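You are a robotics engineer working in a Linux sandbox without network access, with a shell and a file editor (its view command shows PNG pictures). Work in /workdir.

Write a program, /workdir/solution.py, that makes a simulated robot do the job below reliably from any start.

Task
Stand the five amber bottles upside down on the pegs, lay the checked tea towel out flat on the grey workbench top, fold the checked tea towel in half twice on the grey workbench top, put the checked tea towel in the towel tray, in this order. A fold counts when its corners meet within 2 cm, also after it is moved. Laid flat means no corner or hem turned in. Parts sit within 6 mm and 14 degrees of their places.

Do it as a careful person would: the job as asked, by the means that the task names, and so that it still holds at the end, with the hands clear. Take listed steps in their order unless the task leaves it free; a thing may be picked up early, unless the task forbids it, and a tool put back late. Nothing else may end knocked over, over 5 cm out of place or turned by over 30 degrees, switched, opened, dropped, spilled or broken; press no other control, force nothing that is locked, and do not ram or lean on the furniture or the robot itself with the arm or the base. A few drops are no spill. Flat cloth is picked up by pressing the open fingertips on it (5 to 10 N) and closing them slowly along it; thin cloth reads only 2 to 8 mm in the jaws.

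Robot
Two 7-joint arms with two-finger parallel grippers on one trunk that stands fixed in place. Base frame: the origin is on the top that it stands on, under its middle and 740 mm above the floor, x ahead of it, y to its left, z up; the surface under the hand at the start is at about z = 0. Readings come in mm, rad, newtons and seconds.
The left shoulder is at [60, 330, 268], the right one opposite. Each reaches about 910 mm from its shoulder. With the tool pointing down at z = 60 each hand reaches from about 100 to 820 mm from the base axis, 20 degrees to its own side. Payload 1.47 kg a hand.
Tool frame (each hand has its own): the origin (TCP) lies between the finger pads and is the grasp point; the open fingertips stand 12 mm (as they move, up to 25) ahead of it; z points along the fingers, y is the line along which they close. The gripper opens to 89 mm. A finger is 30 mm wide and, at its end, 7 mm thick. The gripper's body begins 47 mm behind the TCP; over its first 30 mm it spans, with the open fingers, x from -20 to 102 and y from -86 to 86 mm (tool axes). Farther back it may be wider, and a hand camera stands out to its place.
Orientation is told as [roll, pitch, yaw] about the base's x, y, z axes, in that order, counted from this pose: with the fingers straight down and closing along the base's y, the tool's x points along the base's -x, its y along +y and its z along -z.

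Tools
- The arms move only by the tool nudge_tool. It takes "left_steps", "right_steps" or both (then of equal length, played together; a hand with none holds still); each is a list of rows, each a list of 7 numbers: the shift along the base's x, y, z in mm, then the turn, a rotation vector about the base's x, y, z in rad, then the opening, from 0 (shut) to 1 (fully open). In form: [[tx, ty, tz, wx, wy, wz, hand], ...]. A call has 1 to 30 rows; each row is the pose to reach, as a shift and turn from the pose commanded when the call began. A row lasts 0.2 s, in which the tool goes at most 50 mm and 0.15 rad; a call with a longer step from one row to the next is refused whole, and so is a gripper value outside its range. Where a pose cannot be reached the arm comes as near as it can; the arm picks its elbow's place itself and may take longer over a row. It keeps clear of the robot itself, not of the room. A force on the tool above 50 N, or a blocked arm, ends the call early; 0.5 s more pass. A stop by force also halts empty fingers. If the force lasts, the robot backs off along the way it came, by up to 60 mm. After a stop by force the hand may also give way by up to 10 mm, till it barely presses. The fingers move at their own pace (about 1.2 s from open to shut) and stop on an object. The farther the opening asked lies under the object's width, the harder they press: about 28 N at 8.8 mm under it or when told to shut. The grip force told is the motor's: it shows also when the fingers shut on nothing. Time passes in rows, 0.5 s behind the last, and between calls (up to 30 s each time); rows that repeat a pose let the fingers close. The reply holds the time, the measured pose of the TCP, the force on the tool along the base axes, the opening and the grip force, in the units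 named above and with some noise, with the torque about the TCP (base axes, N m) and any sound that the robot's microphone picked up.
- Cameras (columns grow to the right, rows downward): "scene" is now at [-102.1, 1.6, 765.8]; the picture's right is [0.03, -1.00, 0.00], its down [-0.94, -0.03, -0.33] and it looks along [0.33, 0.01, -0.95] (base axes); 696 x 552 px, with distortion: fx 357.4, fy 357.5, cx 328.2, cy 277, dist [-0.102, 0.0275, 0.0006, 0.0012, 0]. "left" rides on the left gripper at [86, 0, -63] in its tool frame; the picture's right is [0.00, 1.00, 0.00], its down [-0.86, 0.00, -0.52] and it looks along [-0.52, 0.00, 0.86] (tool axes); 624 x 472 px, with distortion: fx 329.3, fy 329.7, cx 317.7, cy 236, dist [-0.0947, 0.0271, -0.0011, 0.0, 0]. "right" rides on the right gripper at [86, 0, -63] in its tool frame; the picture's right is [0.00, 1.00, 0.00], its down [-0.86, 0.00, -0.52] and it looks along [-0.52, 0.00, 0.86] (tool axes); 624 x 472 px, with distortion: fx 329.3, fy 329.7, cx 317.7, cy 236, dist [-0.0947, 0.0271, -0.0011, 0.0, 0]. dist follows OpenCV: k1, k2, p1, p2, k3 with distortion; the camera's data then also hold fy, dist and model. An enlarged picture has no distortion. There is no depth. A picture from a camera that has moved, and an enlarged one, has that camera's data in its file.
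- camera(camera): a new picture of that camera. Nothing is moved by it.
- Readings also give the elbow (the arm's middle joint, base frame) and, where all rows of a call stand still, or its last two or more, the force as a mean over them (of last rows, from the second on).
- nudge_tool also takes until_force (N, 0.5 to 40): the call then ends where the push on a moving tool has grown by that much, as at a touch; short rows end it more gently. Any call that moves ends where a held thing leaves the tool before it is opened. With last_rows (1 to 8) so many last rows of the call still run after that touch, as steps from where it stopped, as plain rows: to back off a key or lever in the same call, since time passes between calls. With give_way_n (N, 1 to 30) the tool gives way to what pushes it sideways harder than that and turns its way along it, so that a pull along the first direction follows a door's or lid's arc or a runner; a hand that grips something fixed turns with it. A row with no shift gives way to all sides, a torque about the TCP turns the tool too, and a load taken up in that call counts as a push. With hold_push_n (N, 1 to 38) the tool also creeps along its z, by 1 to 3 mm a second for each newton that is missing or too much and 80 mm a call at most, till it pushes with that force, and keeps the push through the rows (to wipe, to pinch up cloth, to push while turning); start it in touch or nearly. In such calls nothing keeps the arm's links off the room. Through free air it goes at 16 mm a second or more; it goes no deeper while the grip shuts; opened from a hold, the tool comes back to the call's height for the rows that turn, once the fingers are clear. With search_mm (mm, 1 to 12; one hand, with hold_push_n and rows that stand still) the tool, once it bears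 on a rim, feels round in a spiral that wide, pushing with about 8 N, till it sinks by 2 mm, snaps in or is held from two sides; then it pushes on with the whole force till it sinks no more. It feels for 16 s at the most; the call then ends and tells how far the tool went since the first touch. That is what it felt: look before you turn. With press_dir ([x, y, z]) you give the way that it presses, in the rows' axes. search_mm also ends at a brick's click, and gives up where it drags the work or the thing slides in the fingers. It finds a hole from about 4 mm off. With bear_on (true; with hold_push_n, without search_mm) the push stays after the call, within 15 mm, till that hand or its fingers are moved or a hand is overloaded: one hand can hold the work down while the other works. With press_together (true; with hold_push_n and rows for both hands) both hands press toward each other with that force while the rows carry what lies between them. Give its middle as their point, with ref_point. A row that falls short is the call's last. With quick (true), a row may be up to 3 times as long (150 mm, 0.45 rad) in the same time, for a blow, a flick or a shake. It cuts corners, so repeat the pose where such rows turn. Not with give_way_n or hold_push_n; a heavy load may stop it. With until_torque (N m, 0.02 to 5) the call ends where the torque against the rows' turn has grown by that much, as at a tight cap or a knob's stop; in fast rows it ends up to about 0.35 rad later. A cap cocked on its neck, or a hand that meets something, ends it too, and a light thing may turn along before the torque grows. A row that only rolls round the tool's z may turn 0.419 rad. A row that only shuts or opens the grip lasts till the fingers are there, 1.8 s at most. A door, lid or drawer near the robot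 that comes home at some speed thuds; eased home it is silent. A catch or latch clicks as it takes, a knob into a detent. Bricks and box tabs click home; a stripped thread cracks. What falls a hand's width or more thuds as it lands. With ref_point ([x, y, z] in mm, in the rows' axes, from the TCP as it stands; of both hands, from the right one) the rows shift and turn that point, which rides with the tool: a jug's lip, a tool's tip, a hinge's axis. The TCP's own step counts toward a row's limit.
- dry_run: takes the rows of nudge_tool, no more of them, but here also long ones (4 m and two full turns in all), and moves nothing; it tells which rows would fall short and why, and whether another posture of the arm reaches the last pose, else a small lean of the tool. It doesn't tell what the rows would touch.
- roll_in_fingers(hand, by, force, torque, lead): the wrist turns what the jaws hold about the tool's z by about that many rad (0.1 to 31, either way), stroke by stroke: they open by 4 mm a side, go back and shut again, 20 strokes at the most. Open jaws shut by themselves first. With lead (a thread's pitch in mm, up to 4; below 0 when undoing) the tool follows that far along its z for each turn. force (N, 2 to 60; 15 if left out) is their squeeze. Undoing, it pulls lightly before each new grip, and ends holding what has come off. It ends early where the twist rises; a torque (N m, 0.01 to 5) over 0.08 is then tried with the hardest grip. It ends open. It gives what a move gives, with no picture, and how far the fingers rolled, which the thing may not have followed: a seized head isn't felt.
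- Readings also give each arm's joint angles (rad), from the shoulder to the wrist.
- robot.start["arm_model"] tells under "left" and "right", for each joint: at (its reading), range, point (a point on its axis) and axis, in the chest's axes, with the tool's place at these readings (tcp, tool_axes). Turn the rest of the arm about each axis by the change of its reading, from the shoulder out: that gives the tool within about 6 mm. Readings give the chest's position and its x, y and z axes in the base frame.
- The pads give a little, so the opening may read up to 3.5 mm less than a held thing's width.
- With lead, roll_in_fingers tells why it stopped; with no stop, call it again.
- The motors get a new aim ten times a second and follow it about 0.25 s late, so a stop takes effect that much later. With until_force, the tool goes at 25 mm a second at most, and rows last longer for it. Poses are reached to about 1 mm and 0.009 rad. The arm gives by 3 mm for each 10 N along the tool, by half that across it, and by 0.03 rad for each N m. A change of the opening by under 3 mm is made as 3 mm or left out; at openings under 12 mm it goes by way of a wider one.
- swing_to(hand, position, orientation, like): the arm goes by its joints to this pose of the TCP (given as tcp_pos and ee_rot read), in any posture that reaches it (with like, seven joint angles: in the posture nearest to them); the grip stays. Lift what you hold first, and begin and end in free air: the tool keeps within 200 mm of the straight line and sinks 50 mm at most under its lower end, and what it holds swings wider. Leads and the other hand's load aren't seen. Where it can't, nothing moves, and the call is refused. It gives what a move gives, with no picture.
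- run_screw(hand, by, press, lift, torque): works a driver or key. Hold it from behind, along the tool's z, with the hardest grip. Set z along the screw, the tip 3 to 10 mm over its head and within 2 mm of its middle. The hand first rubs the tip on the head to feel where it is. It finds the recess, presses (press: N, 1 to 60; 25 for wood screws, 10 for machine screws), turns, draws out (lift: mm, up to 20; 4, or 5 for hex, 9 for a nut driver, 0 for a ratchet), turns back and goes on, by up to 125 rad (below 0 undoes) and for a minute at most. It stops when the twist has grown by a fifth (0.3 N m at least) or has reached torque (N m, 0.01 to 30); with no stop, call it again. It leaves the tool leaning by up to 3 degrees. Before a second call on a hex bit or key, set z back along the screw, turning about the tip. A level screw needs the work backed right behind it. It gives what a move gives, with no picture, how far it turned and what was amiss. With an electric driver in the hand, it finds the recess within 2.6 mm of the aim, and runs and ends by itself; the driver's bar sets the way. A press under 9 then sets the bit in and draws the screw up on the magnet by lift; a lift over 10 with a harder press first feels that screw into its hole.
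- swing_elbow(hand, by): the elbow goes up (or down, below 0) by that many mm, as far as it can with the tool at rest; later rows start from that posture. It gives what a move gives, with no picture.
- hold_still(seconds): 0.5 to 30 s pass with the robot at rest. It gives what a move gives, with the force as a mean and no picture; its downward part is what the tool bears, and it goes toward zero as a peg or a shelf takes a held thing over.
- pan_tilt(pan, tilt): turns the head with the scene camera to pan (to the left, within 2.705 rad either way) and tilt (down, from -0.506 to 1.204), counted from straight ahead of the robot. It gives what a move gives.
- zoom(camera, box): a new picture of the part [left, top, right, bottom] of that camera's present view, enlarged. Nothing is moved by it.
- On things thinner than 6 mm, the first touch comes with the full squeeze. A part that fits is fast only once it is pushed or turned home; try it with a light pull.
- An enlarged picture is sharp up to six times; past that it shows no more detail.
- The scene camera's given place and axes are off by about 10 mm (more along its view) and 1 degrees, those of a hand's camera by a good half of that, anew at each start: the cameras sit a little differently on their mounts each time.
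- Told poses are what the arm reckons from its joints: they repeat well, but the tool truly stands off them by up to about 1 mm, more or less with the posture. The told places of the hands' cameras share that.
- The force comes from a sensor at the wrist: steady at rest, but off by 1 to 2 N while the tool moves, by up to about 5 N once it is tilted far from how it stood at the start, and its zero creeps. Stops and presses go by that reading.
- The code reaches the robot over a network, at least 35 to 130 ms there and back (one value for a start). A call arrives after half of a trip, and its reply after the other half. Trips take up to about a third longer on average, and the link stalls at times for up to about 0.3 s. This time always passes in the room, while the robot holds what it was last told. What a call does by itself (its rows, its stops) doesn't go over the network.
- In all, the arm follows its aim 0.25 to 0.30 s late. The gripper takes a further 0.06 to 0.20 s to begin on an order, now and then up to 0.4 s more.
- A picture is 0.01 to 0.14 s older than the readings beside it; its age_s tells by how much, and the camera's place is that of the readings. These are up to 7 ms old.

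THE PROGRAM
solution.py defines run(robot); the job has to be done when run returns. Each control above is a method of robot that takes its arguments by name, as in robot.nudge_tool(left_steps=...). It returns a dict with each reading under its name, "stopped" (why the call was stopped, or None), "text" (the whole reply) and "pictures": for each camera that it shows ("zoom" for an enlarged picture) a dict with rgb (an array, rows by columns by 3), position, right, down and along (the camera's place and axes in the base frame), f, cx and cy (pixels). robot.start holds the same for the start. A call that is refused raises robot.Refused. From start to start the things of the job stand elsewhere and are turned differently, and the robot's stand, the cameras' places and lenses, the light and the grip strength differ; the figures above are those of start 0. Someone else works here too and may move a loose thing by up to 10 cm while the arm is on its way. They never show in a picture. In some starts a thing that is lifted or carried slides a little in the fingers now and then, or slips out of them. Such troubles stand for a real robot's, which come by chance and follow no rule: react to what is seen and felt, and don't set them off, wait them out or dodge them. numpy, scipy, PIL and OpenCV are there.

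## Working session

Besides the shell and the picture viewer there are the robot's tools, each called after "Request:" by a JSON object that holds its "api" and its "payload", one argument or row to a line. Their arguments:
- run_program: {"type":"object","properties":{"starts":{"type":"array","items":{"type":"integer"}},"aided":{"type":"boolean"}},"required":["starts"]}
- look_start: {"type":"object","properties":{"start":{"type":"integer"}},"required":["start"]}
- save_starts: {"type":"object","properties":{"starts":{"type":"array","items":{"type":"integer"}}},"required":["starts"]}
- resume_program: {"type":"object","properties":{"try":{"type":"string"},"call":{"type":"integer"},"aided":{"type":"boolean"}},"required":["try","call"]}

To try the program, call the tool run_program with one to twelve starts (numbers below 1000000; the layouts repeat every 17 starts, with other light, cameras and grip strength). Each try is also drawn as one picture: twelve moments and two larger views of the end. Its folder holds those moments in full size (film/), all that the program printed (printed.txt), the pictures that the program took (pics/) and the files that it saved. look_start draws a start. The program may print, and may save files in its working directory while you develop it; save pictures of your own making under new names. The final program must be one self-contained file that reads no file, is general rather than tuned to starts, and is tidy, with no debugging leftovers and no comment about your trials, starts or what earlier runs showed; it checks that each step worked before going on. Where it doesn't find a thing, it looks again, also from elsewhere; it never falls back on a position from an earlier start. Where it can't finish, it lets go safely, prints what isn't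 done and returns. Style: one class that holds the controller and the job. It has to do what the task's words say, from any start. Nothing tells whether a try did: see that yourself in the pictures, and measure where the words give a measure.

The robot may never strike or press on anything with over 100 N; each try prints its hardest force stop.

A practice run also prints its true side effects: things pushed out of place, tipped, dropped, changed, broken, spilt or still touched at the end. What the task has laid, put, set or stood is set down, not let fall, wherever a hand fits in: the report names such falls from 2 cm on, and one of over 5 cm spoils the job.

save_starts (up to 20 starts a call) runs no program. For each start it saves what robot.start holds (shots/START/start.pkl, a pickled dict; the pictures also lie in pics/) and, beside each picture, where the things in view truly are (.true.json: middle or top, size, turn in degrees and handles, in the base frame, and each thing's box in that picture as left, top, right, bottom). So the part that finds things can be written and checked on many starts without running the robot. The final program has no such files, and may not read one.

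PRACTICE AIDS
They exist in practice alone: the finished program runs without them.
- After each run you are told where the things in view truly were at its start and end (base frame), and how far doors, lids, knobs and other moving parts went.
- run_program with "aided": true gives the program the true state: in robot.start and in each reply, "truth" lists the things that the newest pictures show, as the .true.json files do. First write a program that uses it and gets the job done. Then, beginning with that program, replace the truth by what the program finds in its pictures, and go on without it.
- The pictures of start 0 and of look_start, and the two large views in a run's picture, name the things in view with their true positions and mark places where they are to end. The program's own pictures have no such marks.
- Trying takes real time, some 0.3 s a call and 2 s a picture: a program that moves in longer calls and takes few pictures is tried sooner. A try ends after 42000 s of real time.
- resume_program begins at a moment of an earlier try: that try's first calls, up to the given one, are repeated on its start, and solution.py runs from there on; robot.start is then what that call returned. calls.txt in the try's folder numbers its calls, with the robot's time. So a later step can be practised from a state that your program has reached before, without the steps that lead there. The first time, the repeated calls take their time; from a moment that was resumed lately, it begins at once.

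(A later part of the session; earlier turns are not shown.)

```bash
cd /workdir && cat src/c_ctl.py src/e_bench.py
```

```text
class Job:
    """The controller and the job."""

    def __init__(self, robot):
        self.robot = robot
        self.now = robot.start
        self.width = {hand: min(OPEN, self.now[hand + "_gripper_width"]) for hand in HANDS}
        self.camera_error = {camera: np.zeros(6) for camera in (*HANDS, "scene")}
        chest = np.array(self.now["chest position"], float)
        self.arms = {hand: dict(at=np.array(m["at"]), range=np.array(m["range"]), point=m["point"] + chest,
                                axis=unit(m["axis"]), tcp=m["tcp"] + chest,
                                tool_axes=Rotation.from_matrix(np.array(m["tool_axes"]).T).as_matrix())
                     for hand, m in ((hand, robot.start["arm_model"][hand]) for hand in HANDS)}
        self.head = self.grey = self.edge = None
        self.rack, self.filled, self.bottles = None, [], []
        self.tray = self.tray_home = None
        self.lane, self.bounds = 0.0, None
        self.stance, self.sides = WIDE, None
        self.patience, self.bias = 9, 3

    # ------------------------------------------------------------ controller

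    def call(self, name, **arguments):
        reply = getattr(self.robot, name)(**arguments)
        if "left_tcp_pos" in reply:
            self.now = reply
        return reply

    def pose(self, hand):
        return (np.array(self.now[hand + "_tcp_pos"], float),
                Rotation.from_euler("xyz", self.now[hand + "_ee_rot"]).as_matrix() @ DOWN)

    def place(self, hand):
        return self.pose(hand)[0]

    def fingertips(self, hand):
        place, axes = self.pose(hand)
        return place + finger_lead(self.gap(hand)) * axes[:, 2]

    def joints(self, hand):
        return np.array(self.now[hand + "_joint angles"], float)

    def gap(self, hand):
        return self.now[hand + "_gripper_width"]

    def rows(self, options=None, **rows):
        """Plays rows of (shift, turn, opening in mm); tells whether they ran to their end."""
        steps = {hand + "_steps": [[*map(float, row[:6]), float(np.clip(row[6] / OPEN, 0, 1))] for row in table]
                 for hand, table in rows.items()}
        stopped = self.call("nudge_tool", **steps, **(options or {}))["stopped"]
        for hand, table in rows.items():
            self.width[hand] = table[-1][6]
        return not stopped

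    def trace(self, step, ways):
        """Cuts ways of (place, axes, opening) into rows; None keeps a value. The wrist never turns through its stop."""
        last, traced = {}, {hand: [] for hand in ways}
        for hand in ways:
            place, axes = self.pose(hand)
            yaw, lean = yaw_and_lean(axes)
            joints = self.joints(hand)
            near = heading(place[:2] - BASE[hand]) + PI + SIDE[hand] * (joints[6] + joints[4] * np.cos(joints[5]))
            last[hand] = np.r_[place, lean, near + wrap(yaw - near), self.width[hand]]
        for poses in zip(*ways.values()):
            goal = {hand: last[hand].copy() for hand in ways}
            for target, (hand, (place, axes, width)) in zip(goal.values(), zip(ways, poses)):
                if place is not None:
                    target[:3] = place
                if axes is not None:
                    yaw, target[3:5] = yaw_and_lean(axes)
                    near = heading(target[:2] - BASE[hand]) + PI
                    target[5] = near + wrap(yaw - near)
                if width is not None:
                    target[6] = last[hand][6] = width
            change = [goal[hand] - last[hand] for hand in ways]
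            count = int(max(max(norm(c[:3]) / step, (norm(c[3:5]) + abs(c[5]) * min(1, norm(c[3:5]))) / 0.14,
                                norm(c[3:6]) / 0.135) for c in change)) + 1
            for hand in ways:
                traced[hand] += [(s[:3], tool_axes(s[5], s[3:5]), s[6]) for s in np.linspace(last[hand], goal[hand], count + 1)[1:]]
            last = goal
        return traced

    def free_rows(self, hand, poses):
        """How many of these poses the arm can follow before its elbow drifts too far back."""
        joints = self.joints(hand)
        for count, (place, axes, _) in enumerate(poses):
            joints = arm_follow(self.arms[hand], joints, place, axes)[0]
            if elbow_room(self.arms[hand], joints) < 0:
                return count
        return len(poses)

    def keeps_apart(self, ways):
        """Whether the arms stay clear of each other along these poses."""
        joints, widths = {hand: self.joints(hand) for hand in HANDS}, {hand: self.gap(hand) for hand in HANDS}
        least = min(0.0, arms_gap(self.arms, joints, widths)) - 3
        for poses in zip(*ways.values()):
            for hand, (place, axes, width) in zip(ways, poses):
                joints[hand], widths[hand] = arm_follow(self.arms[hand], joints[hand], place, axes)[0], width
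            if arms_gap(self.arms, joints, widths) < least:
                self.log("too close")  # DEV
                return False
        return True

    def attempt(self, step=45, rest=0, options=None, **ways):
        """Moves the hands along their ways together; tells whether they got there."""
        left = {hand: poses + poses[-1:] * rest for hand, poses in self.trace(step, ways).items()}
        origin = {hand: self.pose(hand) for hand in ways}
        while any(left.values()):
            for hand in ways:
                if self.free_rows(hand, left[hand][:4]) < len(left[hand][:4]):
                    self.swing(hand, origin[hand])
            count = min(self.free_rows(hand, left[hand][:30]) for hand in ways)
            if count == 0 or not self.keeps_apart({hand: poses[:count] for hand, poses in left.items()}):
                return False
            rows = {hand: [[*(place - origin[hand][0]), *turn_vector(axes @ origin[hand][1].T), width]
                           for place, axes, width in poses[:count]] for hand, poses in left.items()}
            origin = {hand: poses[count - 1][:2] for hand, poses in left.items()}
            left = {hand: poses[count:] for hand, poses in left.items()}
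            if not self.rows(options, **rows) or any(norm(self.place(hand) - origin[hand][0]) > 15 for hand in ways):
                return False
        return True

    def go(self, step=45, rest=0, **ways):
        if not self.attempt(step, rest, **ways):
            raise RuntimeError(self.now["stopped"] or "a pose was out of reach")

    def raised(self, hand, by, width=None):
        return self.place(hand) + by * UP, None, width

    def grip(self, hand, width):
        self.rows(**{hand: [[0, 0, 0, 0, 0, 0, width]]})

    def over(self, hand, place, yaw, width=None, tuck=0.0):
        """A pose with the fingers as upright as the arm allows there."""
        place = np.array(place, float)
        out = place[:2] - BASE[hand]
        twist = np.clip((SIDE[hand] * (yaw - heading(out)) + 0.4) % (2 * PI) - 0.4, 0.55, 2 * PI - 0.55)
        near = np.interp(norm(out) + np.interp(place[2], [80, 180], [40, 0]), [110, 150, 200, 250, 300], [0.85, 0.72, 0.5, 0.25, 0])
        far = max(0.0, norm(out) - np.interp(place[2], [30, 200, 300, 400, 480, 560], [680, 650, 610, 530, 460, 350])) / 260
        return place, tool_axes(heading(out) + SIDE[hand] * twist, far * unit(out) - [near + tuck, 0]), width

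    def swing(self, hand, pose):
        """Goes to a pose by the joints, into the posture that the arm usually has there."""
        place, axes = pose[:2]
        like = arm_follow(self.arms[hand], usual_posture(hand, place, axes), place, axes)[0]
        goal = dict(hand=hand, position=place.tolist(), like=like.tolist(), orientation=Rotation.from_matrix(axes @ DOWN).as_euler("xyz").tolist())
        try:
            self.call("swing_to", **goal)
        except self.robot.Refused:
            if abs(self.joints(hand)[4]) < 1.2 and self.joints(hand)[5] > 0.2:
                raise
            self.straighten(hand)
            self.call("swing_to", **goal)

    def straighten(self, hand):
        """Holds the hand out high with its wrist straight, from where the wrist can bend either way."""
        self.log("straighten")  # DEV
        out = self.over(hand, [*(BASE[hand] + [470, 0]), 330], PI)
        self.attempt(**{hand: [self.raised(hand, max(0, 300 - self.place(hand)[2])), out]})
        self.raise_elbow(hand)
        self.attempt(**{hand: [(out[0] + [90, 0, 0], tool_axes(PI, np.array([1.0, 0.0])), None)]})

    def raise_elbow(self, hand):
        """Brings an elbow that has drifted aside back over the arm, with the tool at rest."""
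        if abs(self.joints(hand)[2]) > 0.45:
            self.call("swing_elbow", hand=hand, by=200)

    def reach_margin(self, hand, place, axes):
        """Roughly how many mm the arm has to spare at this pose, also toward the other arm."""
        joints, miss = arm_follow(self.arms[hand], usual_posture(hand, place, axes), place, axes)
        gap = arms_gap(self.arms, {hand: joints, OTHER[hand]: self.joints(OTHER[hand])}, {**self.width, hand: 60})
        return min(arm_margin(self.arms[hand], joints), gap - 20) - 10 * max(0.0, miss - 1)

    # ------------------------------------------------------------ cameras

    def view(self, camera, picture):
        tcp, mount = (np.zeros(3), np.eye(3)) if camera == "scene" else self.pose(camera)
        return corrected(dict(rgb=picture["rgb"], place=np.array(picture["position"], float), tcp=tcp, mount=mount,
                              axes=np.array([picture["right"], picture["down"], picture["along"]], float).T,
                              focus=np.array([picture["f"], picture.get("fy", picture["f"])], float),
                              centre=np.array([picture["cx"], picture["cy"]], float),
                              dist=np.array(picture.get("dist", [0] * 5), float)), self.camera_error[camera])

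    def look(self, camera):
        return self.view(camera, self.call("camera", camera=camera)["pictures"][camera])

    def zoom(self, points):
        """An enlarged view from the head that takes in these points."""
        pixels = project(self.head, points)
        box = [*np.maximum(pixels.min(0), 0), *np.minimum(pixels.max(0), np.array(self.head["rgb"].shape[1::-1]) - 1)]
        return self.view("scene", self.call("zoom", camera="scene", box=[int(value) for value in box])["pictures"]["zoom"])

    def look_from(self, hand, place, yaw):
        self.go(rest=1, **{hand: [self.over(hand, place, yaw)]})
        return self.look(hand)

    def finger_errors(self, views):
        """How far the open fingers' outline lies off in these views, as a function of the camera's error."""
        distance = signed_distance(dark_mask(np.maximum.reduce([view["rgb"] for view in views])))
        view = views[-1]
        points = view["tcp"] + finger_outline() @ view["mount"].T

        def errors(error):
            if error.ndim > 1:
                return sample(distance, project(view, points - error[:, None] @ view["mount"].T))
            return np.r_[sample(distance, project(corrected(view, error), points)), error[:3] / 8, error[3:] / 0.004]
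        return errors

    def calibrate(self, hand, views):
        """Finds where the hand's camera really sits from its own fingers; returns the views corrected."""
        errors = self.finger_errors(views)
        shifts = np.mgrid[(slice(-18, 19, 1.5),) * 3].reshape(3, -1).T
        shift = shifts[np.minimum(np.abs(errors(shifts)), 8).sum(1).argmin()]
        error = robust_fit(errors, np.r_[shift, 0, 0, 0], CAMERA_STEPS)
        self.camera_error[hand] += error
        return [corrected(view, error) for view in views]

    def calibrate_head(self):
        """Finds where the head's camera really sits from the fingertips, shown to it at several places."""
        for hand in HANDS:
            self.swing(hand, self.over(hand, [470, SIDE[hand] * 340, 300], PI))
        self.head = self.look("scene")
        sights = []
        for x, y, z, tuck in ((470, 340, 200, 0.5), (250, 135, 160, 0.5), (480, 135, 160, 0.55), (590, 135, 50, 0.2)):
            self.go(rest=2, **{hand: [self.over(hand, [x, SIDE[hand] * y, z], PI, OPEN, tuck)] for hand in HANDS})
            for hand in HANDS:
                place, axes = self.pose(hand)
                view = self.zoom(place + [[-60, -90, 0], [60, 90, 0], [-60, 90, 0], [60, -90, 0]])
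                points = place + fingertip_outline((view["place"] - place) @ axes) @ axes.T
                distance = signed_distance(dark_mask(view["rgb"])) * norm(place - view["place"]) / view["focus"][0]
                sights.append((view, points, distance))
        self.go(**{hand: [self.raised(hand, 170)] for hand in HANDS})

        def errors(x):
            return np.concatenate([sample(distance, project(corrected(view, x[:6]), points)) - x[6] for view, points, distance in sights]
                                  + [x / [15, 15, 15, 0.03, 0.03, 0.03, 0.3]])
        shifts = np.mgrid[-36:37:3.0, -36:37:3.0, -20:21:10.0].reshape(3, -1).T
        costs = sum(np.minimum(np.abs(sample(distance, project(view, points - shifts[:, None]))), 7).sum(1) for view, points, distance in sights)
        x = robust_fit(errors, np.r_[shifts[costs.argmin()], 0, 0, 0, 0], CAMERA_STEPS + [0.3], (4, 1.5, 0.6))
        self.log("head", x[:3], 1000 * x[3:6], x[6], np.percentile(np.abs(errors(x)), [50, 80]))  # DEV
        self.camera_error["scene"] += x[:6]
        self.head = corrected(self.head, x[:6])
        return np.median(np.abs(errors(x))) < 1.0

    # ------------------------------------------------------------ the bench and the tray

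    def park(self, hands=HANDS):
        """Takes the hands out of the head's view of the lane."""
        for hand in sorted(hands, key=lambda hand: -SIDE[hand] * (self.place(hand)[1] - self.lane)):
            pose = self.over(hand, [470, self.lane + SIDE[hand] * 290, 320], PI - SIDE[hand] * 1.2)
            if self.place(hand)[2] < 195:
                self.attempt(**{hand: [self.raised(hand, 205 - self.place(hand)[2])]})
            if norm(self.place(hand) - pose[0]) > 10:
                self.swing(hand, pose)

    def find_tray(self):
        """Updates the tray's place and angle; tells whether it was seen."""
        rough = fit_tray(self.look("scene"), self.grey) if self.tray is None else self.tray
        if rough is None:
            return False
        view = self.zoom([[*(rough[:2] + 260 * np.array([x, y])), 0] for x in (-1, 1) for y in (-1, 1)])
        tray = fit_tray(view, self.grey, rough)
        self.log("tray", None if tray is None else tray * [1, 1, 57.3])  # DEV
        if tray is not None:
            self.tray = tray
        return tray is not None

    def move_tray(self, goal):
        """Slides the tray by its far wall to this place and angle."""
        def at_wall(tray, z, width=None):
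            return np.r_[tray[:2] + (TRAY_SIZE[0] / 2 - 2) * toward(tray[2]), z], tool_axes(tray[2] + SIDE[hand] * PI / 2), width

        hand = "left"
        for _ in range(3):
            self.swing(hand, self.over(hand, at_wall(self.tray, 220)[0], SIDE[hand] * PI / 2))
            self.go(rest=1, **{hand: [at_wall(self.tray, 62, 32)]})
            if self.attempt(6, options=dict(until_force=6), **{hand: [at_wall(self.tray, 36)]}):
                self.grip(hand, 0)
                if self.holds(hand):
                    self.attempt(6, 1, dict(until_force=15), **{hand: [at_wall(goal, 36)]})
                self.grip(hand, 26)
            self.park()
            if self.find_tray() and norm((self.tray - goal) * [1, 1, 150]) < 12:
                return

    def survey_bench(self):
        """Finds the far edge, the tray and a free lane for the towel; the tray makes way where the lane is too narrow."""
        for shift in (0, 120, -240):
            self.lane += shift
            self.park()
            self.head = self.look("scene")
            self.grey = usual_grey(plan_view(self.head)[300:1100, 280:500])
            if self.find_tray():
                break
        else:
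            raise RuntimeError("the tray was not found")
        self.tray_home = self.tray
        view = self.zoom([[x, self.tray[1] + y, 0] for x in (60, 600) for y in (-650, -100)])
        self.edge = bench_edge(plan_view(view), self.grey)
        things = [pixels + PLAN_ORIGIN for pixels in blobs(morph(wood_mask(plan_view(view, BOARD_HEIGHT), self.grey), cv2.MORPH_OPEN, 2), 1500)]
        things = np.vstack(things + [rack_block(self.rack)[:, :2]])
        right = things[(things[:, 0] < self.edge - 4) & (things[:, 1] < self.tray[1]), 1].max(initial=BASE["right"][1] + BASE_RADIUS)
        most = BASE["left"][1] - BASE_RADIUS - TOWEL_WIDTH / 2 + 3
        least = right + TOWEL_WIDTH / 2 + 13
        while clearance(np.array([335, least - 145, 25]), tool_axes(-PI / 2), 46, self.rack, self.standing(), False) < 6:
            least += 3
        left = min(least, most) + TOWEL_WIDTH / 2 + 13
        if tray_rim(self.tray)[0][:, 1].min() < left:
            self.move_tray(np.array([self.tray[0], max(self.tray[1], left + 14 + TRAY_SIZE[1] / 2), 0.0]))
        self.bounds = right, tray_rim(self.tray)[0][:, 1].min()
        self.lane = min(most, max(least, (right + min(self.bounds[1], most + TOWEL_WIDTH / 2)) / 2))
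        self.log("bench", self.edge, self.bounds, self.lane)  # DEV

    # ------------------------------------------------------------ finding the towel

    def see_towel(self, middle=None, reach=235, z=1.0):
        """The towel as the head sees it round this y, by default in the lane; None where it isn't there."""
        middle = self.lane if middle is None else middle
        view = self.zoom([[x, middle + y, 0] for x in (40, 590) for y in (-reach, reach)])
        plan = plan_view(view, z)
        white = [rack_block(self.rack)] + [np.c_[base + BASE_RADIUS * toward(np.arange(0, 6.3, 0.3)).T, np.full(21, 8)] for base in BASE.values()]
        for points in white:
            shade = on_plane(view, project(view, points), z)[:, :2] - PLAN_ORIGIN
            cv2.fillConvexPoly(plan, cv2.convexHull(shade.astype(np.int32)), (0, 0, 0))
        towel = towel_view(plan, self.grey, self.edge)
        self.note(towel)  # DEV
        return towel

    def watch_towel(self, reach=235):
        towel = self.see_towel(reach=reach)
        if towel is None:
            raise RuntimeError("the towel is out of sight")
        return towel

    def find_towel(self, middle=None, z=1.0):
        """Looks for the towel with the hands out of the way: where it should be, then over the whole bench."""
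        self.park()
        middle = self.lane if middle is None else middle
        towel = self.see_towel(middle, z=z)
        if towel and np.abs(towel["outline"][:, 1] - middle).max() < 228:
            return towel
        for shift in (0, 250, -250):
            for hand in HANDS[:2 * bool(shift)]:
                self.swing(hand, self.over(hand, [430, SIDE[hand] * 330 + shift, 380], PI))
            towel = self.see_towel(50, 650, z)
            if towel:
                return self.see_towel(towel["outline"][:, 1].mean(), 300, z) or towel
        raise RuntimeError("the towel was not found")

    def room_to_pinch(self, place, yaw, width):
        """The least gap between a pinching hand and the rack, the bottles, the tray's walls and the bench's edge."""
        tips = place + np.array([side * (width / 2 + 4) * toward(yaw + PI / 2) + along * toward(yaw) for side in (1, -1) for along in (-12, 12)])
        walls = np.abs((np.abs((tips - self.tray[:2]) @ np.c_[toward(self.tray[2]), toward(self.tray[2] + PI / 2)]) - TRAY_SIZE / 2).max(1) + 2)
        return min(clearance(np.r_[place, finger_lead(width)], tool_axes(yaw), width, self.rack, self.standing(), False),
                   walls.min() - 6, self.edge - place[0] - 10)

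    def pinch_choices(self, hand, tip, inward, depth, width, swivels):
        """Ways (cost, place, yaw, opening) to pinch so deep inside a tip, closing along inward turned by a swivel."""
        place = tip + depth * toward(inward)
        choices = []
        for swivel in swivels:
            for yaw in (inward + swivel + PI / 2, inward + swivel - PI / 2):
                room = min(self.room_to_pinch(place, yaw, width), self.reach_margin(hand, np.r_[place, 25], tool_axes(yaw)) + 12,
                           self.reach_margin(hand, *self.over(hand, [*place, 160], yaw)[:2]) + 12)
                if room > 4:
                    choices.append((abs(swivel - swivels[0]) + 0.3 * abs(wrap(yaw - SIDE[hand] * 1.1)), place, yaw, width))
        return choices

    def loose_corner(self, hand, tried):
        """A pinch at the likeliest corner of the lying towel, else in its middle."""
        towel = self.find_towel()
        middle = np.array(np.unravel_index(towel["distance"].argmin(), towel["distance"].shape))[::-1] + PLAN_ORIGIN
        return [(doubt + cost + norm(tip - BASE[hand]) / 200, *grasp) for doubt, tip, inward in outline_corners(towel) + [(6, middle, 0.0)]
                for cost, *grasp in self.pinch_choices(hand, tip, inward, 38, 70, (0, 0.5, -0.5, 0.9, -0.9))]

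    def trailing_corner(self, hand, tried):
        """A pinch at the end of the towel that the other hand has dragged last."""
        towel, holder = self.see_towel(), self.place(OTHER[hand])[:2]
        lying = towel["outline"][towel["outline"][:, 0] < self.edge - 50] if towel else []
        if len(lying) < 30 or norm(lying - holder).max() < 185:
            return []
        tip = lying[norm(lying - holder).argmax()]
        inward = unit(towel["outline"][norm(towel["outline"] - tip) < 50].mean(0) - tip) + unit(holder - tip)
        return self.pinch_choices(hand, tip, heading(inward), *((38, 70) if tried else (26, 54)), (0, 0.4, -0.4))

    def flap_corner(self, hand, tried):
        """A pinch at the corner that shares a short side with the one in the other hand."""
        towel = self.see_towel(reach=260)
        return [(doubt + cost, *grasp) for doubt, tip, inward in (flap_tips(towel, self.fingertips(OTHER[hand])[:2]) if towel else []) if doubt < 4.5
                for cost, *grasp in self.pinch_choices(hand, tip, inward, *((42, 54) if tried else (37, 46)), (PI / 2, PI / 4, 3 * PI / 4))]
```

```bash
cd /workdir && cat src/b_cloth.py src/b_arm.py && cat dev/kin.py && cat src/y_oracle.py
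```

```text
# ---------------------------------------------------------------- the bench seen from above

def plan_view(view, z=0.0):
    """The picture laid on the level z, one pixel to the mm: columns along x and rows along y from PLAN_ORIGIN."""
    x, y = np.meshgrid(*[start + np.arange(size) for start, size in zip(PLAN_ORIGIN, PLAN_SIZE)])
    pixels = project(view, np.dstack([x, y, np.full(x.shape, z)]))
    return cv2.remap(view["rgb"], pixels.astype(np.float32), None, cv2.INTER_LINEAR)


def bench_edge(plan, grey):
    """The x at which the grey top ends and the warmer floor begins."""
    red, yellow, _ = tints(plan, grey, 1.5)
    warmth = np.clip(red + yellow, -0.1, 0.25)[plan[:, 400:570].min((1, 2)) > 20, 400:570]
    return 399.6 + np.median(ndimage.gaussian_filter(warmth, (6, 2), order=(0, 1)), 0).argmax()


def towel_view(plan, grey, edge):
    """The towel's outline, the distance to it and the redness of its pattern, or None where it isn't in view."""
    red, yellow, light = tints(plan, grey, 1.2)
    stripes = morph((red > 0.14) & (red - yellow > 0.15) & (light > -1.2) & ((red < 0.3) | (light > -0.75)), cv2.MORPH_OPEN, 1)
    groups = blobs(morph(stripes, cv2.MORPH_CLOSE, 8), 600)
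    if not groups:
        return None
    core = np.zeros(red.shape, bool)
    core[tuple(groups[0].astype(int).T[::-1])] = True
    away, on_top = signed_distance(core), np.arange(PLAN_SIZE[0]) < edge - 2
    bare = (away > 40) & (away < 150) & on_top & (np.abs(red) < 0.04) & (np.abs(light) < 0.5)
    if bare.sum() > 2000:
        red, yellow, light = tints(plan, plan[bare].mean(0), 1.5)
    cloth = (red > np.maximum(0.025, 0.45 * cv2.dilate(red, disc(3)))) & (yellow < 0.5 * red + np.where(on_top, 0.045, 0.008))
    cloth = morph(morph(cloth & (away < 46) & (light > -1.3), cv2.MORPH_OPEN, 1), cv2.MORPH_CLOSE, 4)
    cloth = morph(ndimage.binary_fill_holes(cloth), cv2.MORPH_OPEN, 3)
    cloth = ndimage.binary_propagation(core & cloth, mask=cloth)
    contours = cv2.findContours(cloth.astype(np.uint8), cv2.RETR_EXTERNAL, cv2.CHAIN_APPROX_NONE)[0]
    if not contours:
        return None
    outline = ndimage.gaussian_filter1d(max(contours, key=cv2.contourArea)[:, 0] + PLAN_ORIGIN, 1.0, axis=0, mode="wrap")
    run = np.cumsum(norm(outline - np.roll(outline, 1, 0)))
    outline = np.transpose([np.interp(np.arange(run[0], run[-1]), run, column) for column in outline.T])
    return dict(outline=outline, distance=signed_distance(cloth), red=red)


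def crossing(first, second):
    """Where two lines (point, direction) meet."""
    return first[0] + first[1] * np.linalg.lstsq(np.c_[first[1], -second[1]], second[0] - first[0], rcond=None)[0][0]


def fit_line(points):
    line = cv2.fitLine(points.astype(np.float32), cv2.DIST_WELSCH, 3.0, 0.01, 0.01).ravel().astype(float)
    return line[2:], line[:2] * np.sign(line[:2] @ (points[-1] - points[0]) + 1e-9)


def outline_corners(towel):
    """The outline's corners as (doubt, tip, inward direction); a true corner of the cloth has little doubt.

    It is square and sharp, the stripes run along its edges, and they don't cross at its very tip."""
    outline, red = towel["outline"], towel["red"]
    before, after = [unit(np.roll(outline, shift, 0) - outline) for shift in (18, -18)]
    sharp = np.sum(before * after, 1)
    slope = np.dot(np.dstack(np.gradient(np.clip(red, 0, 0.25))), [1j, 1]) * (towel["distance"] < -4)
    corners = []
    for i in np.flatnonzero((sharp == ndimage.maximum_filter1d(sharp, 31, mode="wrap")) & (sharp > -0.62)):
        arms = [fit_line(np.take(outline, i + way * np.arange(4, 22), 0, mode="wrap")) for way in (1, -1)]
        inward = unit(arms[0][1] + arms[1][1])
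        if sample(towel["distance"], (outline[[i]] + 8 * inward - PLAN_ORIGIN))[0] > 0:
            continue
        blunt = min(norm(crossing(*arms) - outline[i]), 9)
        tip = outline[i] - min(blunt, 3) * inward
        column, row = np.maximum(tip + 24 * inward - PLAN_ORIGIN - 24, 0).astype(int)
        patch = slope[row:row + 48, column:column + 48]
        askew = abs(wrap(np.angle(np.sum(np.abs(patch) ** 2 * np.exp(4j * np.angle(patch)))) - 4 * heading(inward) - PI)) / 4
        crossed = sample(red, tip + np.outer([5, 8, 11], inward) - PLAN_ORIGIN).max() > 0.4
        corners.append((abs(arms[0][1] @ arms[1][1]) / 0.35 + max(0, blunt - 2.5) / 2 + askew / 0.25 + 2 * crossed, tip, heading(inward)))
    return sorted(corners, key=lambda corner: corner[0])


def flap_tips(towel, holder):
    """The corners (doubt, tip, inward direction) that lie free at the end of a short side from a held one."""
    tips = []
    for doubt, tip, inward in outline_corners(towel):
        bearing, length = wrap(heading(holder - tip) - inward), norm(holder - tip)
        beside = tip + np.outer(np.arange(25, 80, 5), toward(inward - np.sign(bearing) * (PI / 4 + 0.25)))
        crowded = np.mean(sample(towel["distance"], beside - PLAN_ORIGIN) < 0)
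        if tip[0] < holder[0] - 70 and 160 < length < 305:
            tips.append((doubt + 3 * crowded + max(0, 225 - length) / 30 + max(0, abs(abs(bearing) - PI / 4) - 0.25) / 0.15, tip, inward))
    return tips


def fit_sheet(towel):
    """The corners (near right, far right, far left, near left) where the straight sides of a spread or folded towel
    meet, and how far each lies outside the cloth."""
    outline = towel["outline"]
    angle = wrap(4 * np.radians(cv2.minAreaRect(outline.astype(np.float32))[2])) / 4
    tips = np.array([outline[(outline @ toward(angle + (2 * i - 3) * PI / 4)).argmax()] for i in range(4)])
    hull = cv2.convexHull(outline.astype(np.float32))
    outline = outline[[cv2.pointPolygonTest(hull, tuple(point), True) < 6 for point in outline.tolist()]]
    sides = []
    for start, end in zip(tips, np.roll(tips, -1, 0)):
        along = (outline - start) @ unit(end - start)
        near = (segment_distance(outline, start, end) < 30) & (along > 12) & (along < norm(end - start) - 12)
        sides.append(fit_line(outline[near]) if near.sum() > 10 else (start, unit(end - start)))
    corners = np.array([crossing(sides[i - 1], sides[i]) for i in range(4)])
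    return corners, sample(towel["distance"], corners - PLAN_ORIGIN)


def side_lengths(corners):
    """Of the right, far, left and near side."""
    return norm(np.roll(corners, -1, 0) - corners)


def rim(towel, y, way):
    """The x of the towel's far (way 1) or near (way -1) edge at about this y."""
    outline = towel["outline"]
    rows = [outline[np.abs(outline[:, 1] - row) < 2, 0] for row in y + np.arange(-12, 13, 4)]
    ends = [way * (way * row).max() for row in rows if len(row)]
    return np.median(ends) if ends else way * (way * outline[:, 0]).max()


def tray_rim(tray):
    """Points round the tray (x, y, angle of its long side), and the outward direction at each."""
    axes = np.array([toward(tray[2]), toward(tray[2] + PI / 2)])
    outward = np.repeat([[1, 0], [0, 1], [-1, 0], [0, -1]], 12, 0)
    points = (outward + outward[:, ::-1] * np.tile(np.linspace(-0.88, 0.88, 12), 4)[:, None]) * TRAY_SIZE / 2
    return tray[:2] + points @ axes, outward @ axes


def fit_tray(view, grey, start=None):
    """The place and angle of the blue-green tray, or None."""
    red, yellow, light = tints(view["rgb"], grey)
    teal = (red < np.minimum(-0.15, 0.5 * cv2.erode(red, disc(2)))) & (yellow > -0.25) & (yellow < 0.2) & (light > -1.6)
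    spots = blobs(morph(teal, cv2.MORPH_OPEN, 2), 1500)
    if not spots:
        return None
    distance = signed_distance(morph(teal, cv2.MORPH_CLOSE, 2))

    def errors(tray):
        points, outward = tray_rim(tray)
        facing = np.sum(outward * (view["place"][:2] - points), 1) > 0
        points = np.c_[points, np.where(facing, 2, TRAY_HEIGHT - 1)]
        return sample(distance, project(view, points)) * ((points - view["place"]) @ view["axes"][:, 2]) / view["focus"][0]
    middle = on_plane(view, spots[0], 10)[:, :2].mean(0) if start is None else start[:2]
    guesses = [np.r_[middle + (x, y), angle] for x in range(-96, 97, 12) for y in range(-96, 97, 12) for angle in np.arange(-0.7, 0.71, 0.1)]
    tray = robust_fit(errors, min(guesses, key=lambda guess: np.minimum(np.abs(errors(guess)), 12).sum()), [1, 1, 0.01], (4, 1.5))
    found = (np.abs(errors(tray)) < 3).reshape(4, 12).sum(1)
    return tray if min(found[::2].max(), found[1::2].max()) >= 5 and found.sum() >= 17 else None


# ---------------------------------------------------------------- the arm and the room that it needs

def arm_pose(arm, joints):
    """The tool's place and axes, and each joint's place and axis."""
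    axes, shift, places, ways = np.eye(3), np.zeros(3), [], []
    for point, axis, step in zip(arm["point"], arm["axis"], turn(arm["axis"] * (joints - arm["at"])[:, None])):
        places.append(axes @ point + shift)
        ways.append(axes @ axis)
        shift, axes = shift + axes @ (point - step @ point), axes @ step
    return axes @ arm["tcp"] + shift, axes @ arm["tool_axes"], np.array(places), np.array(ways)


def arm_follow(arm, joints, place, axes):
    """The nearest joint angles for a tool pose, and how far they miss it."""
    for _ in range(40):
        tcp, tool, places, ways = arm_pose(arm, joints)
        miss = np.r_[(place - tcp) / 300, turn_vector(axes @ tool.T)]
        if norm(miss) < 3e-3:
            break
        slope = np.vstack([np.cross(ways, tcp - places).T / 300, ways.T])
        step = slope.T @ np.linalg.solve(slope @ slope.T + 1e-3 * np.eye(6), miss)
        joints = joints + step * min(1.0, 0.2 / np.abs(step).max())
    return joints, 300 * norm(miss)


def elbow_room(arm, joints):
    """How many mm the upper arm keeps from the room behind the robot."""
    places, ways = arm_pose(arm, joints)[2:]
    return min(places[2, 0], places[3, 0] - 70 * abs(ways[3, 0])) + 157


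def arm_margin(arm, joints):
    """Roughly how many mm a posture keeps from the joint limits, the arm's own column and the room behind it."""
    tcp, tool, places, _ = arm_pose(arm, joints)
    limits = 300 * np.minimum(joints - arm["range"][:, 0], arm["range"][:, 1] - joints).min() - 15
    hand = np.vstack([tcp - np.outer([0, 100, 180, 250], tool[:, 2]), places[5]])
    column = np.minimum(*[segment_distance(hand, places[1], end).min() for end in (places[1] * [1, 1, 0], places[2])])
    return min(limits, column - 135, elbow_room(arm, joints) - 20)


def usual_posture(hand, place, axes):
    azimuth = heading(place[:2] - BASE[hand])
    twist = (yaw_and_lean(axes)[0] - azimuth) % (2 * PI) - PI
    return np.array([-SIDE[hand] * azimuth, -0.3, 0.0, 2.2, 0.0, 1.3, SIDE[hand] * twist])


def segment_distance(points, start, end):
    way = end - start
    share = np.clip((points - start) @ way / max(way @ way, 1e-9), 0, 1)
    return norm(points - start - share[..., None] * way)


def hand_balls(width):
    """Balls (x, y, z, radius) in tool axes that cover the hand; the first eighteen are the fingers."""
    y = width / 2
    fingers = [(x, side * (y + radius), z - back, radius) for x, z, radius in ((-11, 20, 4), (0, 9, 7), (11, 20, 4))
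               for side in (1, -1) for back in (0, 18, 36)]
    pairs = [(0, y + 16, -38, 18), (0, y + 22, -62, 20), (0, 18, -62, 20), (0, 22, -105, 38), (0, 18, -140, 40),
             (82, 8, -66, 20), (94, 8, -78, 20)]
    single = [(-45, 0, -115, 20), (50, 0, -105, 25), (0, 0, -190, 50), (0, 0, -250, 55)]
    return np.array(fingers + [(x, side * y, z, r) for x, y, z, r in pairs for side in (1, -1)] + single, float)


def clearance(place, axes, width, rack, bottles, cluttered=True):
    """The least gap between the hand and the rack, the bottles (foot, axis) and the top with what may lie on it."""
    balls = hand_balls(width)
    points = place + balls[:, :3] @ axes.T
    tips, frame = rack_frame(rack)
    block = np.abs((points - tips[2]) @ frame + [0, 0, PEG_LENGTH + 15]) - [135, 35, 15]
    gaps = [norm(np.maximum(block, 0))] + [segment_distance(points, t, t - PEG_LENGTH * frame[:, 2]) - PEG_RADIUS for t in tips]
    for foot, axis in bottles:
        gaps.append(segment_distance(points, foot + 8 * axis, foot + 52 * axis) - BOTTLE_RADIUS)
        gaps.append(segment_distance(points, foot + 60 * axis, foot + 88 * axis) - LIP_RADIUS)
    away = norm(points[:, None, :2] - np.array([*tips, *[foot for foot, _ in bottles]])[:, :2]).min(1)
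    gaps = np.min(gaps, 0) - balls[:, 3]
    floor = points[:, 2] - balls[:, 3] - np.interp(away, [130, 190], [16, 70]) * cluttered
    return min(gaps[:18].min() + 7, gaps[18:].min(), floor[18:].min())


def grasp_pose(foot, axis, tilt):
    """The hand over a lying bottle's foot, its fingers tilted toward the neck and its camera on that side."""
    axes = tool_axes(heading(axis) + PI, tilt * axis[:2])
    corner = foot + axis * (6 + 10 * np.tan(tilt)) - 9 * UP
    return corner - axes @ [-14.5, 0, 24.0], axes


def peg_pose(held, tip, along, approach):
    """The hand that stands a held bottle (foot and axis in tool axes) on a peg, pointing toward approach."""
    foot, axis = held
    ahead = np.r_[toward(approach), 0.0]
    across = unit(np.cross(along, ahead))
    closing = unit([0, 1, 0] - axis[1] * axis)
    axes = np.c_[-along, across, np.cross(-along, across)] @ np.c_[axis, closing, np.cross(axis, closing)].T
    return tip + along * (BOTTLE_LENGTH - PEG_LENGTH) - axes @ foot, axes


def arm_balls(arm, joints, width):
    """The places and radii of balls that cover the hand, the wrist and the forearm."""
    tcp, tool, places, _ = arm_pose(arm, joints)
    balls = hand_balls(width)
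    return np.vstack([tcp + balls[:, :3] @ tool.T, np.linspace(places[5], places[3], 6)]), np.r_[balls[:, 3], np.full(6, 55)]


def arms_gap(arms, joints, widths):
    (left, left_radii), (right, right_radii) = [arm_balls(arms[hand], joints[hand], widths[hand]) for hand in HANDS]
    return (norm(left[:, None] - right) - left_radii[:, None] - right_radii).min()
import numpy as np, pickle
from scipy.spatial.transform import Rotation as Rot
class Arm:
    def __init__(s, m, chest):
        s.at = np.array(m['at']); s.lim = np.array(m['range']); s.pt = np.array(m['point']) + chest; s.ax = np.array(m['axis'])
        s.ax /= np.linalg.norm(s.ax, axis=1)[:, None]
        s.tcp = np.array(m['tcp']) + chest; s.R = Rot.from_matrix(np.array(m['tool_axes']).T).as_matrix()
    def fk(s, q):
        R = np.eye(3); t = np.zeros(3); P = []; A = []
        for p, a, d in zip(s.pt, s.ax, q - s.at):
            P.append(R @ p + t); A.append(R @ a)
            K = np.array([[0, -a[2], a[1]], [a[2], 0, -a[0]], [-a[1], a[0], 0]]); M = np.eye(3) + np.sin(d) * K + (1 - np.cos(d)) * K @ K
            t = R @ (p - M @ p) + t; R = R @ M
        return R @ s.tcp + t, R @ s.R, np.array(P), np.array(A)
    def ik(s, q, p, R, W=np.ones(7)):
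        q = np.array(q, float)
        for i in range(60):
            t, M, P, A = s.fk(q)
            e = np.r_[(p - t) / 300, Rot.from_matrix(R @ M.T).as_rotvec()]
            if np.abs(e).max() < 1e-3: break
            J = np.vstack([np.cross(A, t - P).T / 300, A.T]) * W
            free = np.ones(7)
            for _ in range(2):
                Jf = J * free
                d = W * free * (Jf.T @ np.linalg.solve(Jf @ Jf.T + 1e-3 * np.eye(6), e))
                hit = ((q + d < s.lim[:, 0] + .02) & (d < 0)) | ((q + d > s.lim[:, 1] - .02) & (d > 0))
                if not hit.any(): break
                free[hit] = 0
            q = np.clip(q + d * min(1, 0.1 / np.abs(d).max()), s.lim[:, 0], s.lim[:, 1])
        return q, np.linalg.norm(e[:3]) * 300, np.linalg.norm(e[3:])
def seg_dist(a, b, c, d):
    t = np.linspace(0, 1, 9)[:, None]
    return np.linalg.norm((a + (b - a) * t)[:, None] - (c + (d - c) * t)[None], axis=2).min()
def caps(arm, q):
    t, R, P, A = arm.fk(q); z = R[:, 2]; x = R[:, 0]; y = R[:, 1]
    return [('fing', t + 15 * z, t - 40 * z, 30), ('link', t - 55 * z - 45 * y, t - 55 * z + 45 * y, 25), ('body', t - 85 * z, t - 240 * z, 52), ('cam', t + 86 * x - 63 * z, t + 40 * x - 130 * z, 22), ('wrist', t - 247 * z, P[5], 60), ('fore', P[5], P[3], 60), ('upper', P[3], P[1], 60), ('base', P[1] * [1, 1, 0], P[1], 60)]
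class Mock:
    """kinematics only"""
    class Refused(Exception): pass
    def __init__(s, k, verbose=True):
        s.start = pickle.load(open(f'/workdir/shots/{k}/start.pkl', 'rb')); s.v = verbose
        import json; s.truth = json.load(open(f'/workdir/shots/{k}/pics/000_scene.true.json'))['things']; s.start['truth'] = s.truth
        s.arm = {h: Arm(s.start['arm_model'][h], np.array(s.start['chest position'])) for h in ('left', 'right')}
        s.q = {h: np.array(s.start[h + '_joint angles']) for h in s.arm}; s.w = {h: 88.8 for h in s.arm}; s.t = 0; s.n = 0
    def rep(s, **k):
        r = dict(stopped=None, text='', time=s.t, pictures={}, truth=s.truth)
        for h in s.arm:
            t, R, P, A = s.arm[h].fk(s.q[h])
            r.update({h + '_tcp_pos': t.round(1).tolist(), h + '_ee_rot': Rot.from_matrix(R @ np.diag([-1., 1, -1])).as_euler('xyz').round(3).tolist(), h + '_ft_force': [0, 0, 0], h + '_gripper_width': s.w[h], h + '_elbow': P[3].round().tolist(), h + '_joint angles': s.q[h].round(3).tolist()})
        r.update(k); return r
    def nudge_tool(s, left_steps=None, right_steps=None, **kw):
        s.n += 1; rows = {h: r for h, r in (('left', left_steps), ('right', right_steps)) if r}; org = {h: s.arm[h].fk(s.q[h])[:2] for h in rows}
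        notes = {}; gap = (1e9,); eb = 1e9
        for i in range(len(next(iter(rows.values())))):
            for h in rows:
                r = np.array(rows[h][i]); pr = np.array(rows[h][i - 1]) if i else np.zeros(7)
                if np.linalg.norm(r[:3] - pr[:3]) > (150 if kw.get('quick') else 50) or (Rot.from_rotvec(r[3:6]) * Rot.from_rotvec(pr[3:6]).inv()).magnitude() > 0.15: notes['STEP'] = i
                q0 = s.q[h]; s.q[h], ep, er = s.arm[h].ik(s.q[h], org[h][0] + r[:3], Rot.from_rotvec(r[3:6]).as_matrix() @ org[h][1]); s.w[h] = max(3, r[6] * 88.8)
                if ep > 2 or er > .02: notes.setdefault('SHORT ' + h, (i, round(ep), round(er, 2)))
                if np.abs(s.q[h] - q0).max() > 0.45: notes.setdefault('FAST ' + h, i)
                if (np.minimum(s.q[h] - s.arm[h].lim[:, 0], s.arm[h].lim[:, 1] - s.q[h]) < 0.05).any(): notes.setdefault('LIMIT ' + h, (i, int(np.argmin(np.minimum(s.q[h] - s.arm[h].lim[:, 0], s.arm[h].lim[:, 1] - s.q[h]))) + 1))
                eb = min(eb, s.arm[h].fk(s.q[h])[2][3][0])
            gap = min(gap, min((round(seg_dist(a[1], a[2], b[1], b[2]) - a[3] - b[3]), a[0], b[0]) for a in caps(s.arm['left'], s.q['left']) for b in caps(s.arm['right'], s.q['right'])))
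            s.t += 0.2
            for a, b in getattr(s, 'watch', lambda m: {})(s).items(): notes[a] = min(b, notes.get(a, 99))
        s.t += 0.6; r = s.rep()
        if gap[0] < 15: notes['GAP'] = gap
        if eb < -100: notes['ELBOW'] = round(eb)
        if s.v or notes: print(s.n, getattr(s, 'ph', ''), [f.name for f in __import__('traceback').extract_stack() if f.name not in ('go', 'attempt', 'rows', 'call', '_dev_call', 'together', 'nudge_tool')][-1], notes, *[h[0] + str(np.round(r[h + '_tcp_pos']).astype(int).tolist()) + (str(np.round(r[h + '_joint angles'], 2).tolist()) if s.v else '') for h in rows])
        return r
    def camera(s, camera): s.n += 1; return s.rep(pictures={camera: s.start['pictures'][camera]})
    def zoom(s, camera, box): s.n += 1; return s.rep(pictures={'zoom': s.start['pictures'][camera]})
    def hold_still(s, seconds): s.n += 1; return s.rep()
    def swing_elbow(s, **k): s.n += 1; return s.rep()
    def pan_tilt(s, **k): s.n += 1; return s.rep()
    def swing_to(s, hand, position, orientation, like):
        s.n += 1; R = Rot.from_euler('xyz', orientation).as_matrix() @ np.diag([-1., 1, -1])
        s.q[hand], ep, er = s.arm[hand].ik(like, np.array(position), R); s.t += 3
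        if s.v or ep > 2: print(s.n, 'swing', hand, round(ep), np.round(like, 2), s.q[hand].round(2))
        return s.rep()


# ======== truth logging for development
YC = [15, -65, 74, 60, 92, 55, 60, 63, -47, 55, 28, -31, 55, 70, -37, 112, 52]
def thing(job, name, key='centre'):
    for t in getattr(job, 'truth', []):
        if name in t['name'] and key in t: return t
def _note(self, towel):
    t = thing(self, 'checked')
    if t: c = np.array(t['own_corners']); self.log('T', c.astype(int).tolist(), t.get('lies_open'), 'spread %.1f' % norm(c[:, None] - c[None]).max())
def _peek(self, tag):
    if not self.robot.start.get('truth'): return
    self.tag = tag; self.look('scene')
    t = thing(self, 'checked')
    if t: self.log('P', tag, np.array(t['own_corners']).astype(int).tolist(), *[v for h in HANDS for v in ((self.place(h) + 25 * self.pose(h)[1][:, 2]).round().astype(int).tolist(), self.gap(h))])
Job.note, Job.peek = _note, _peek
```

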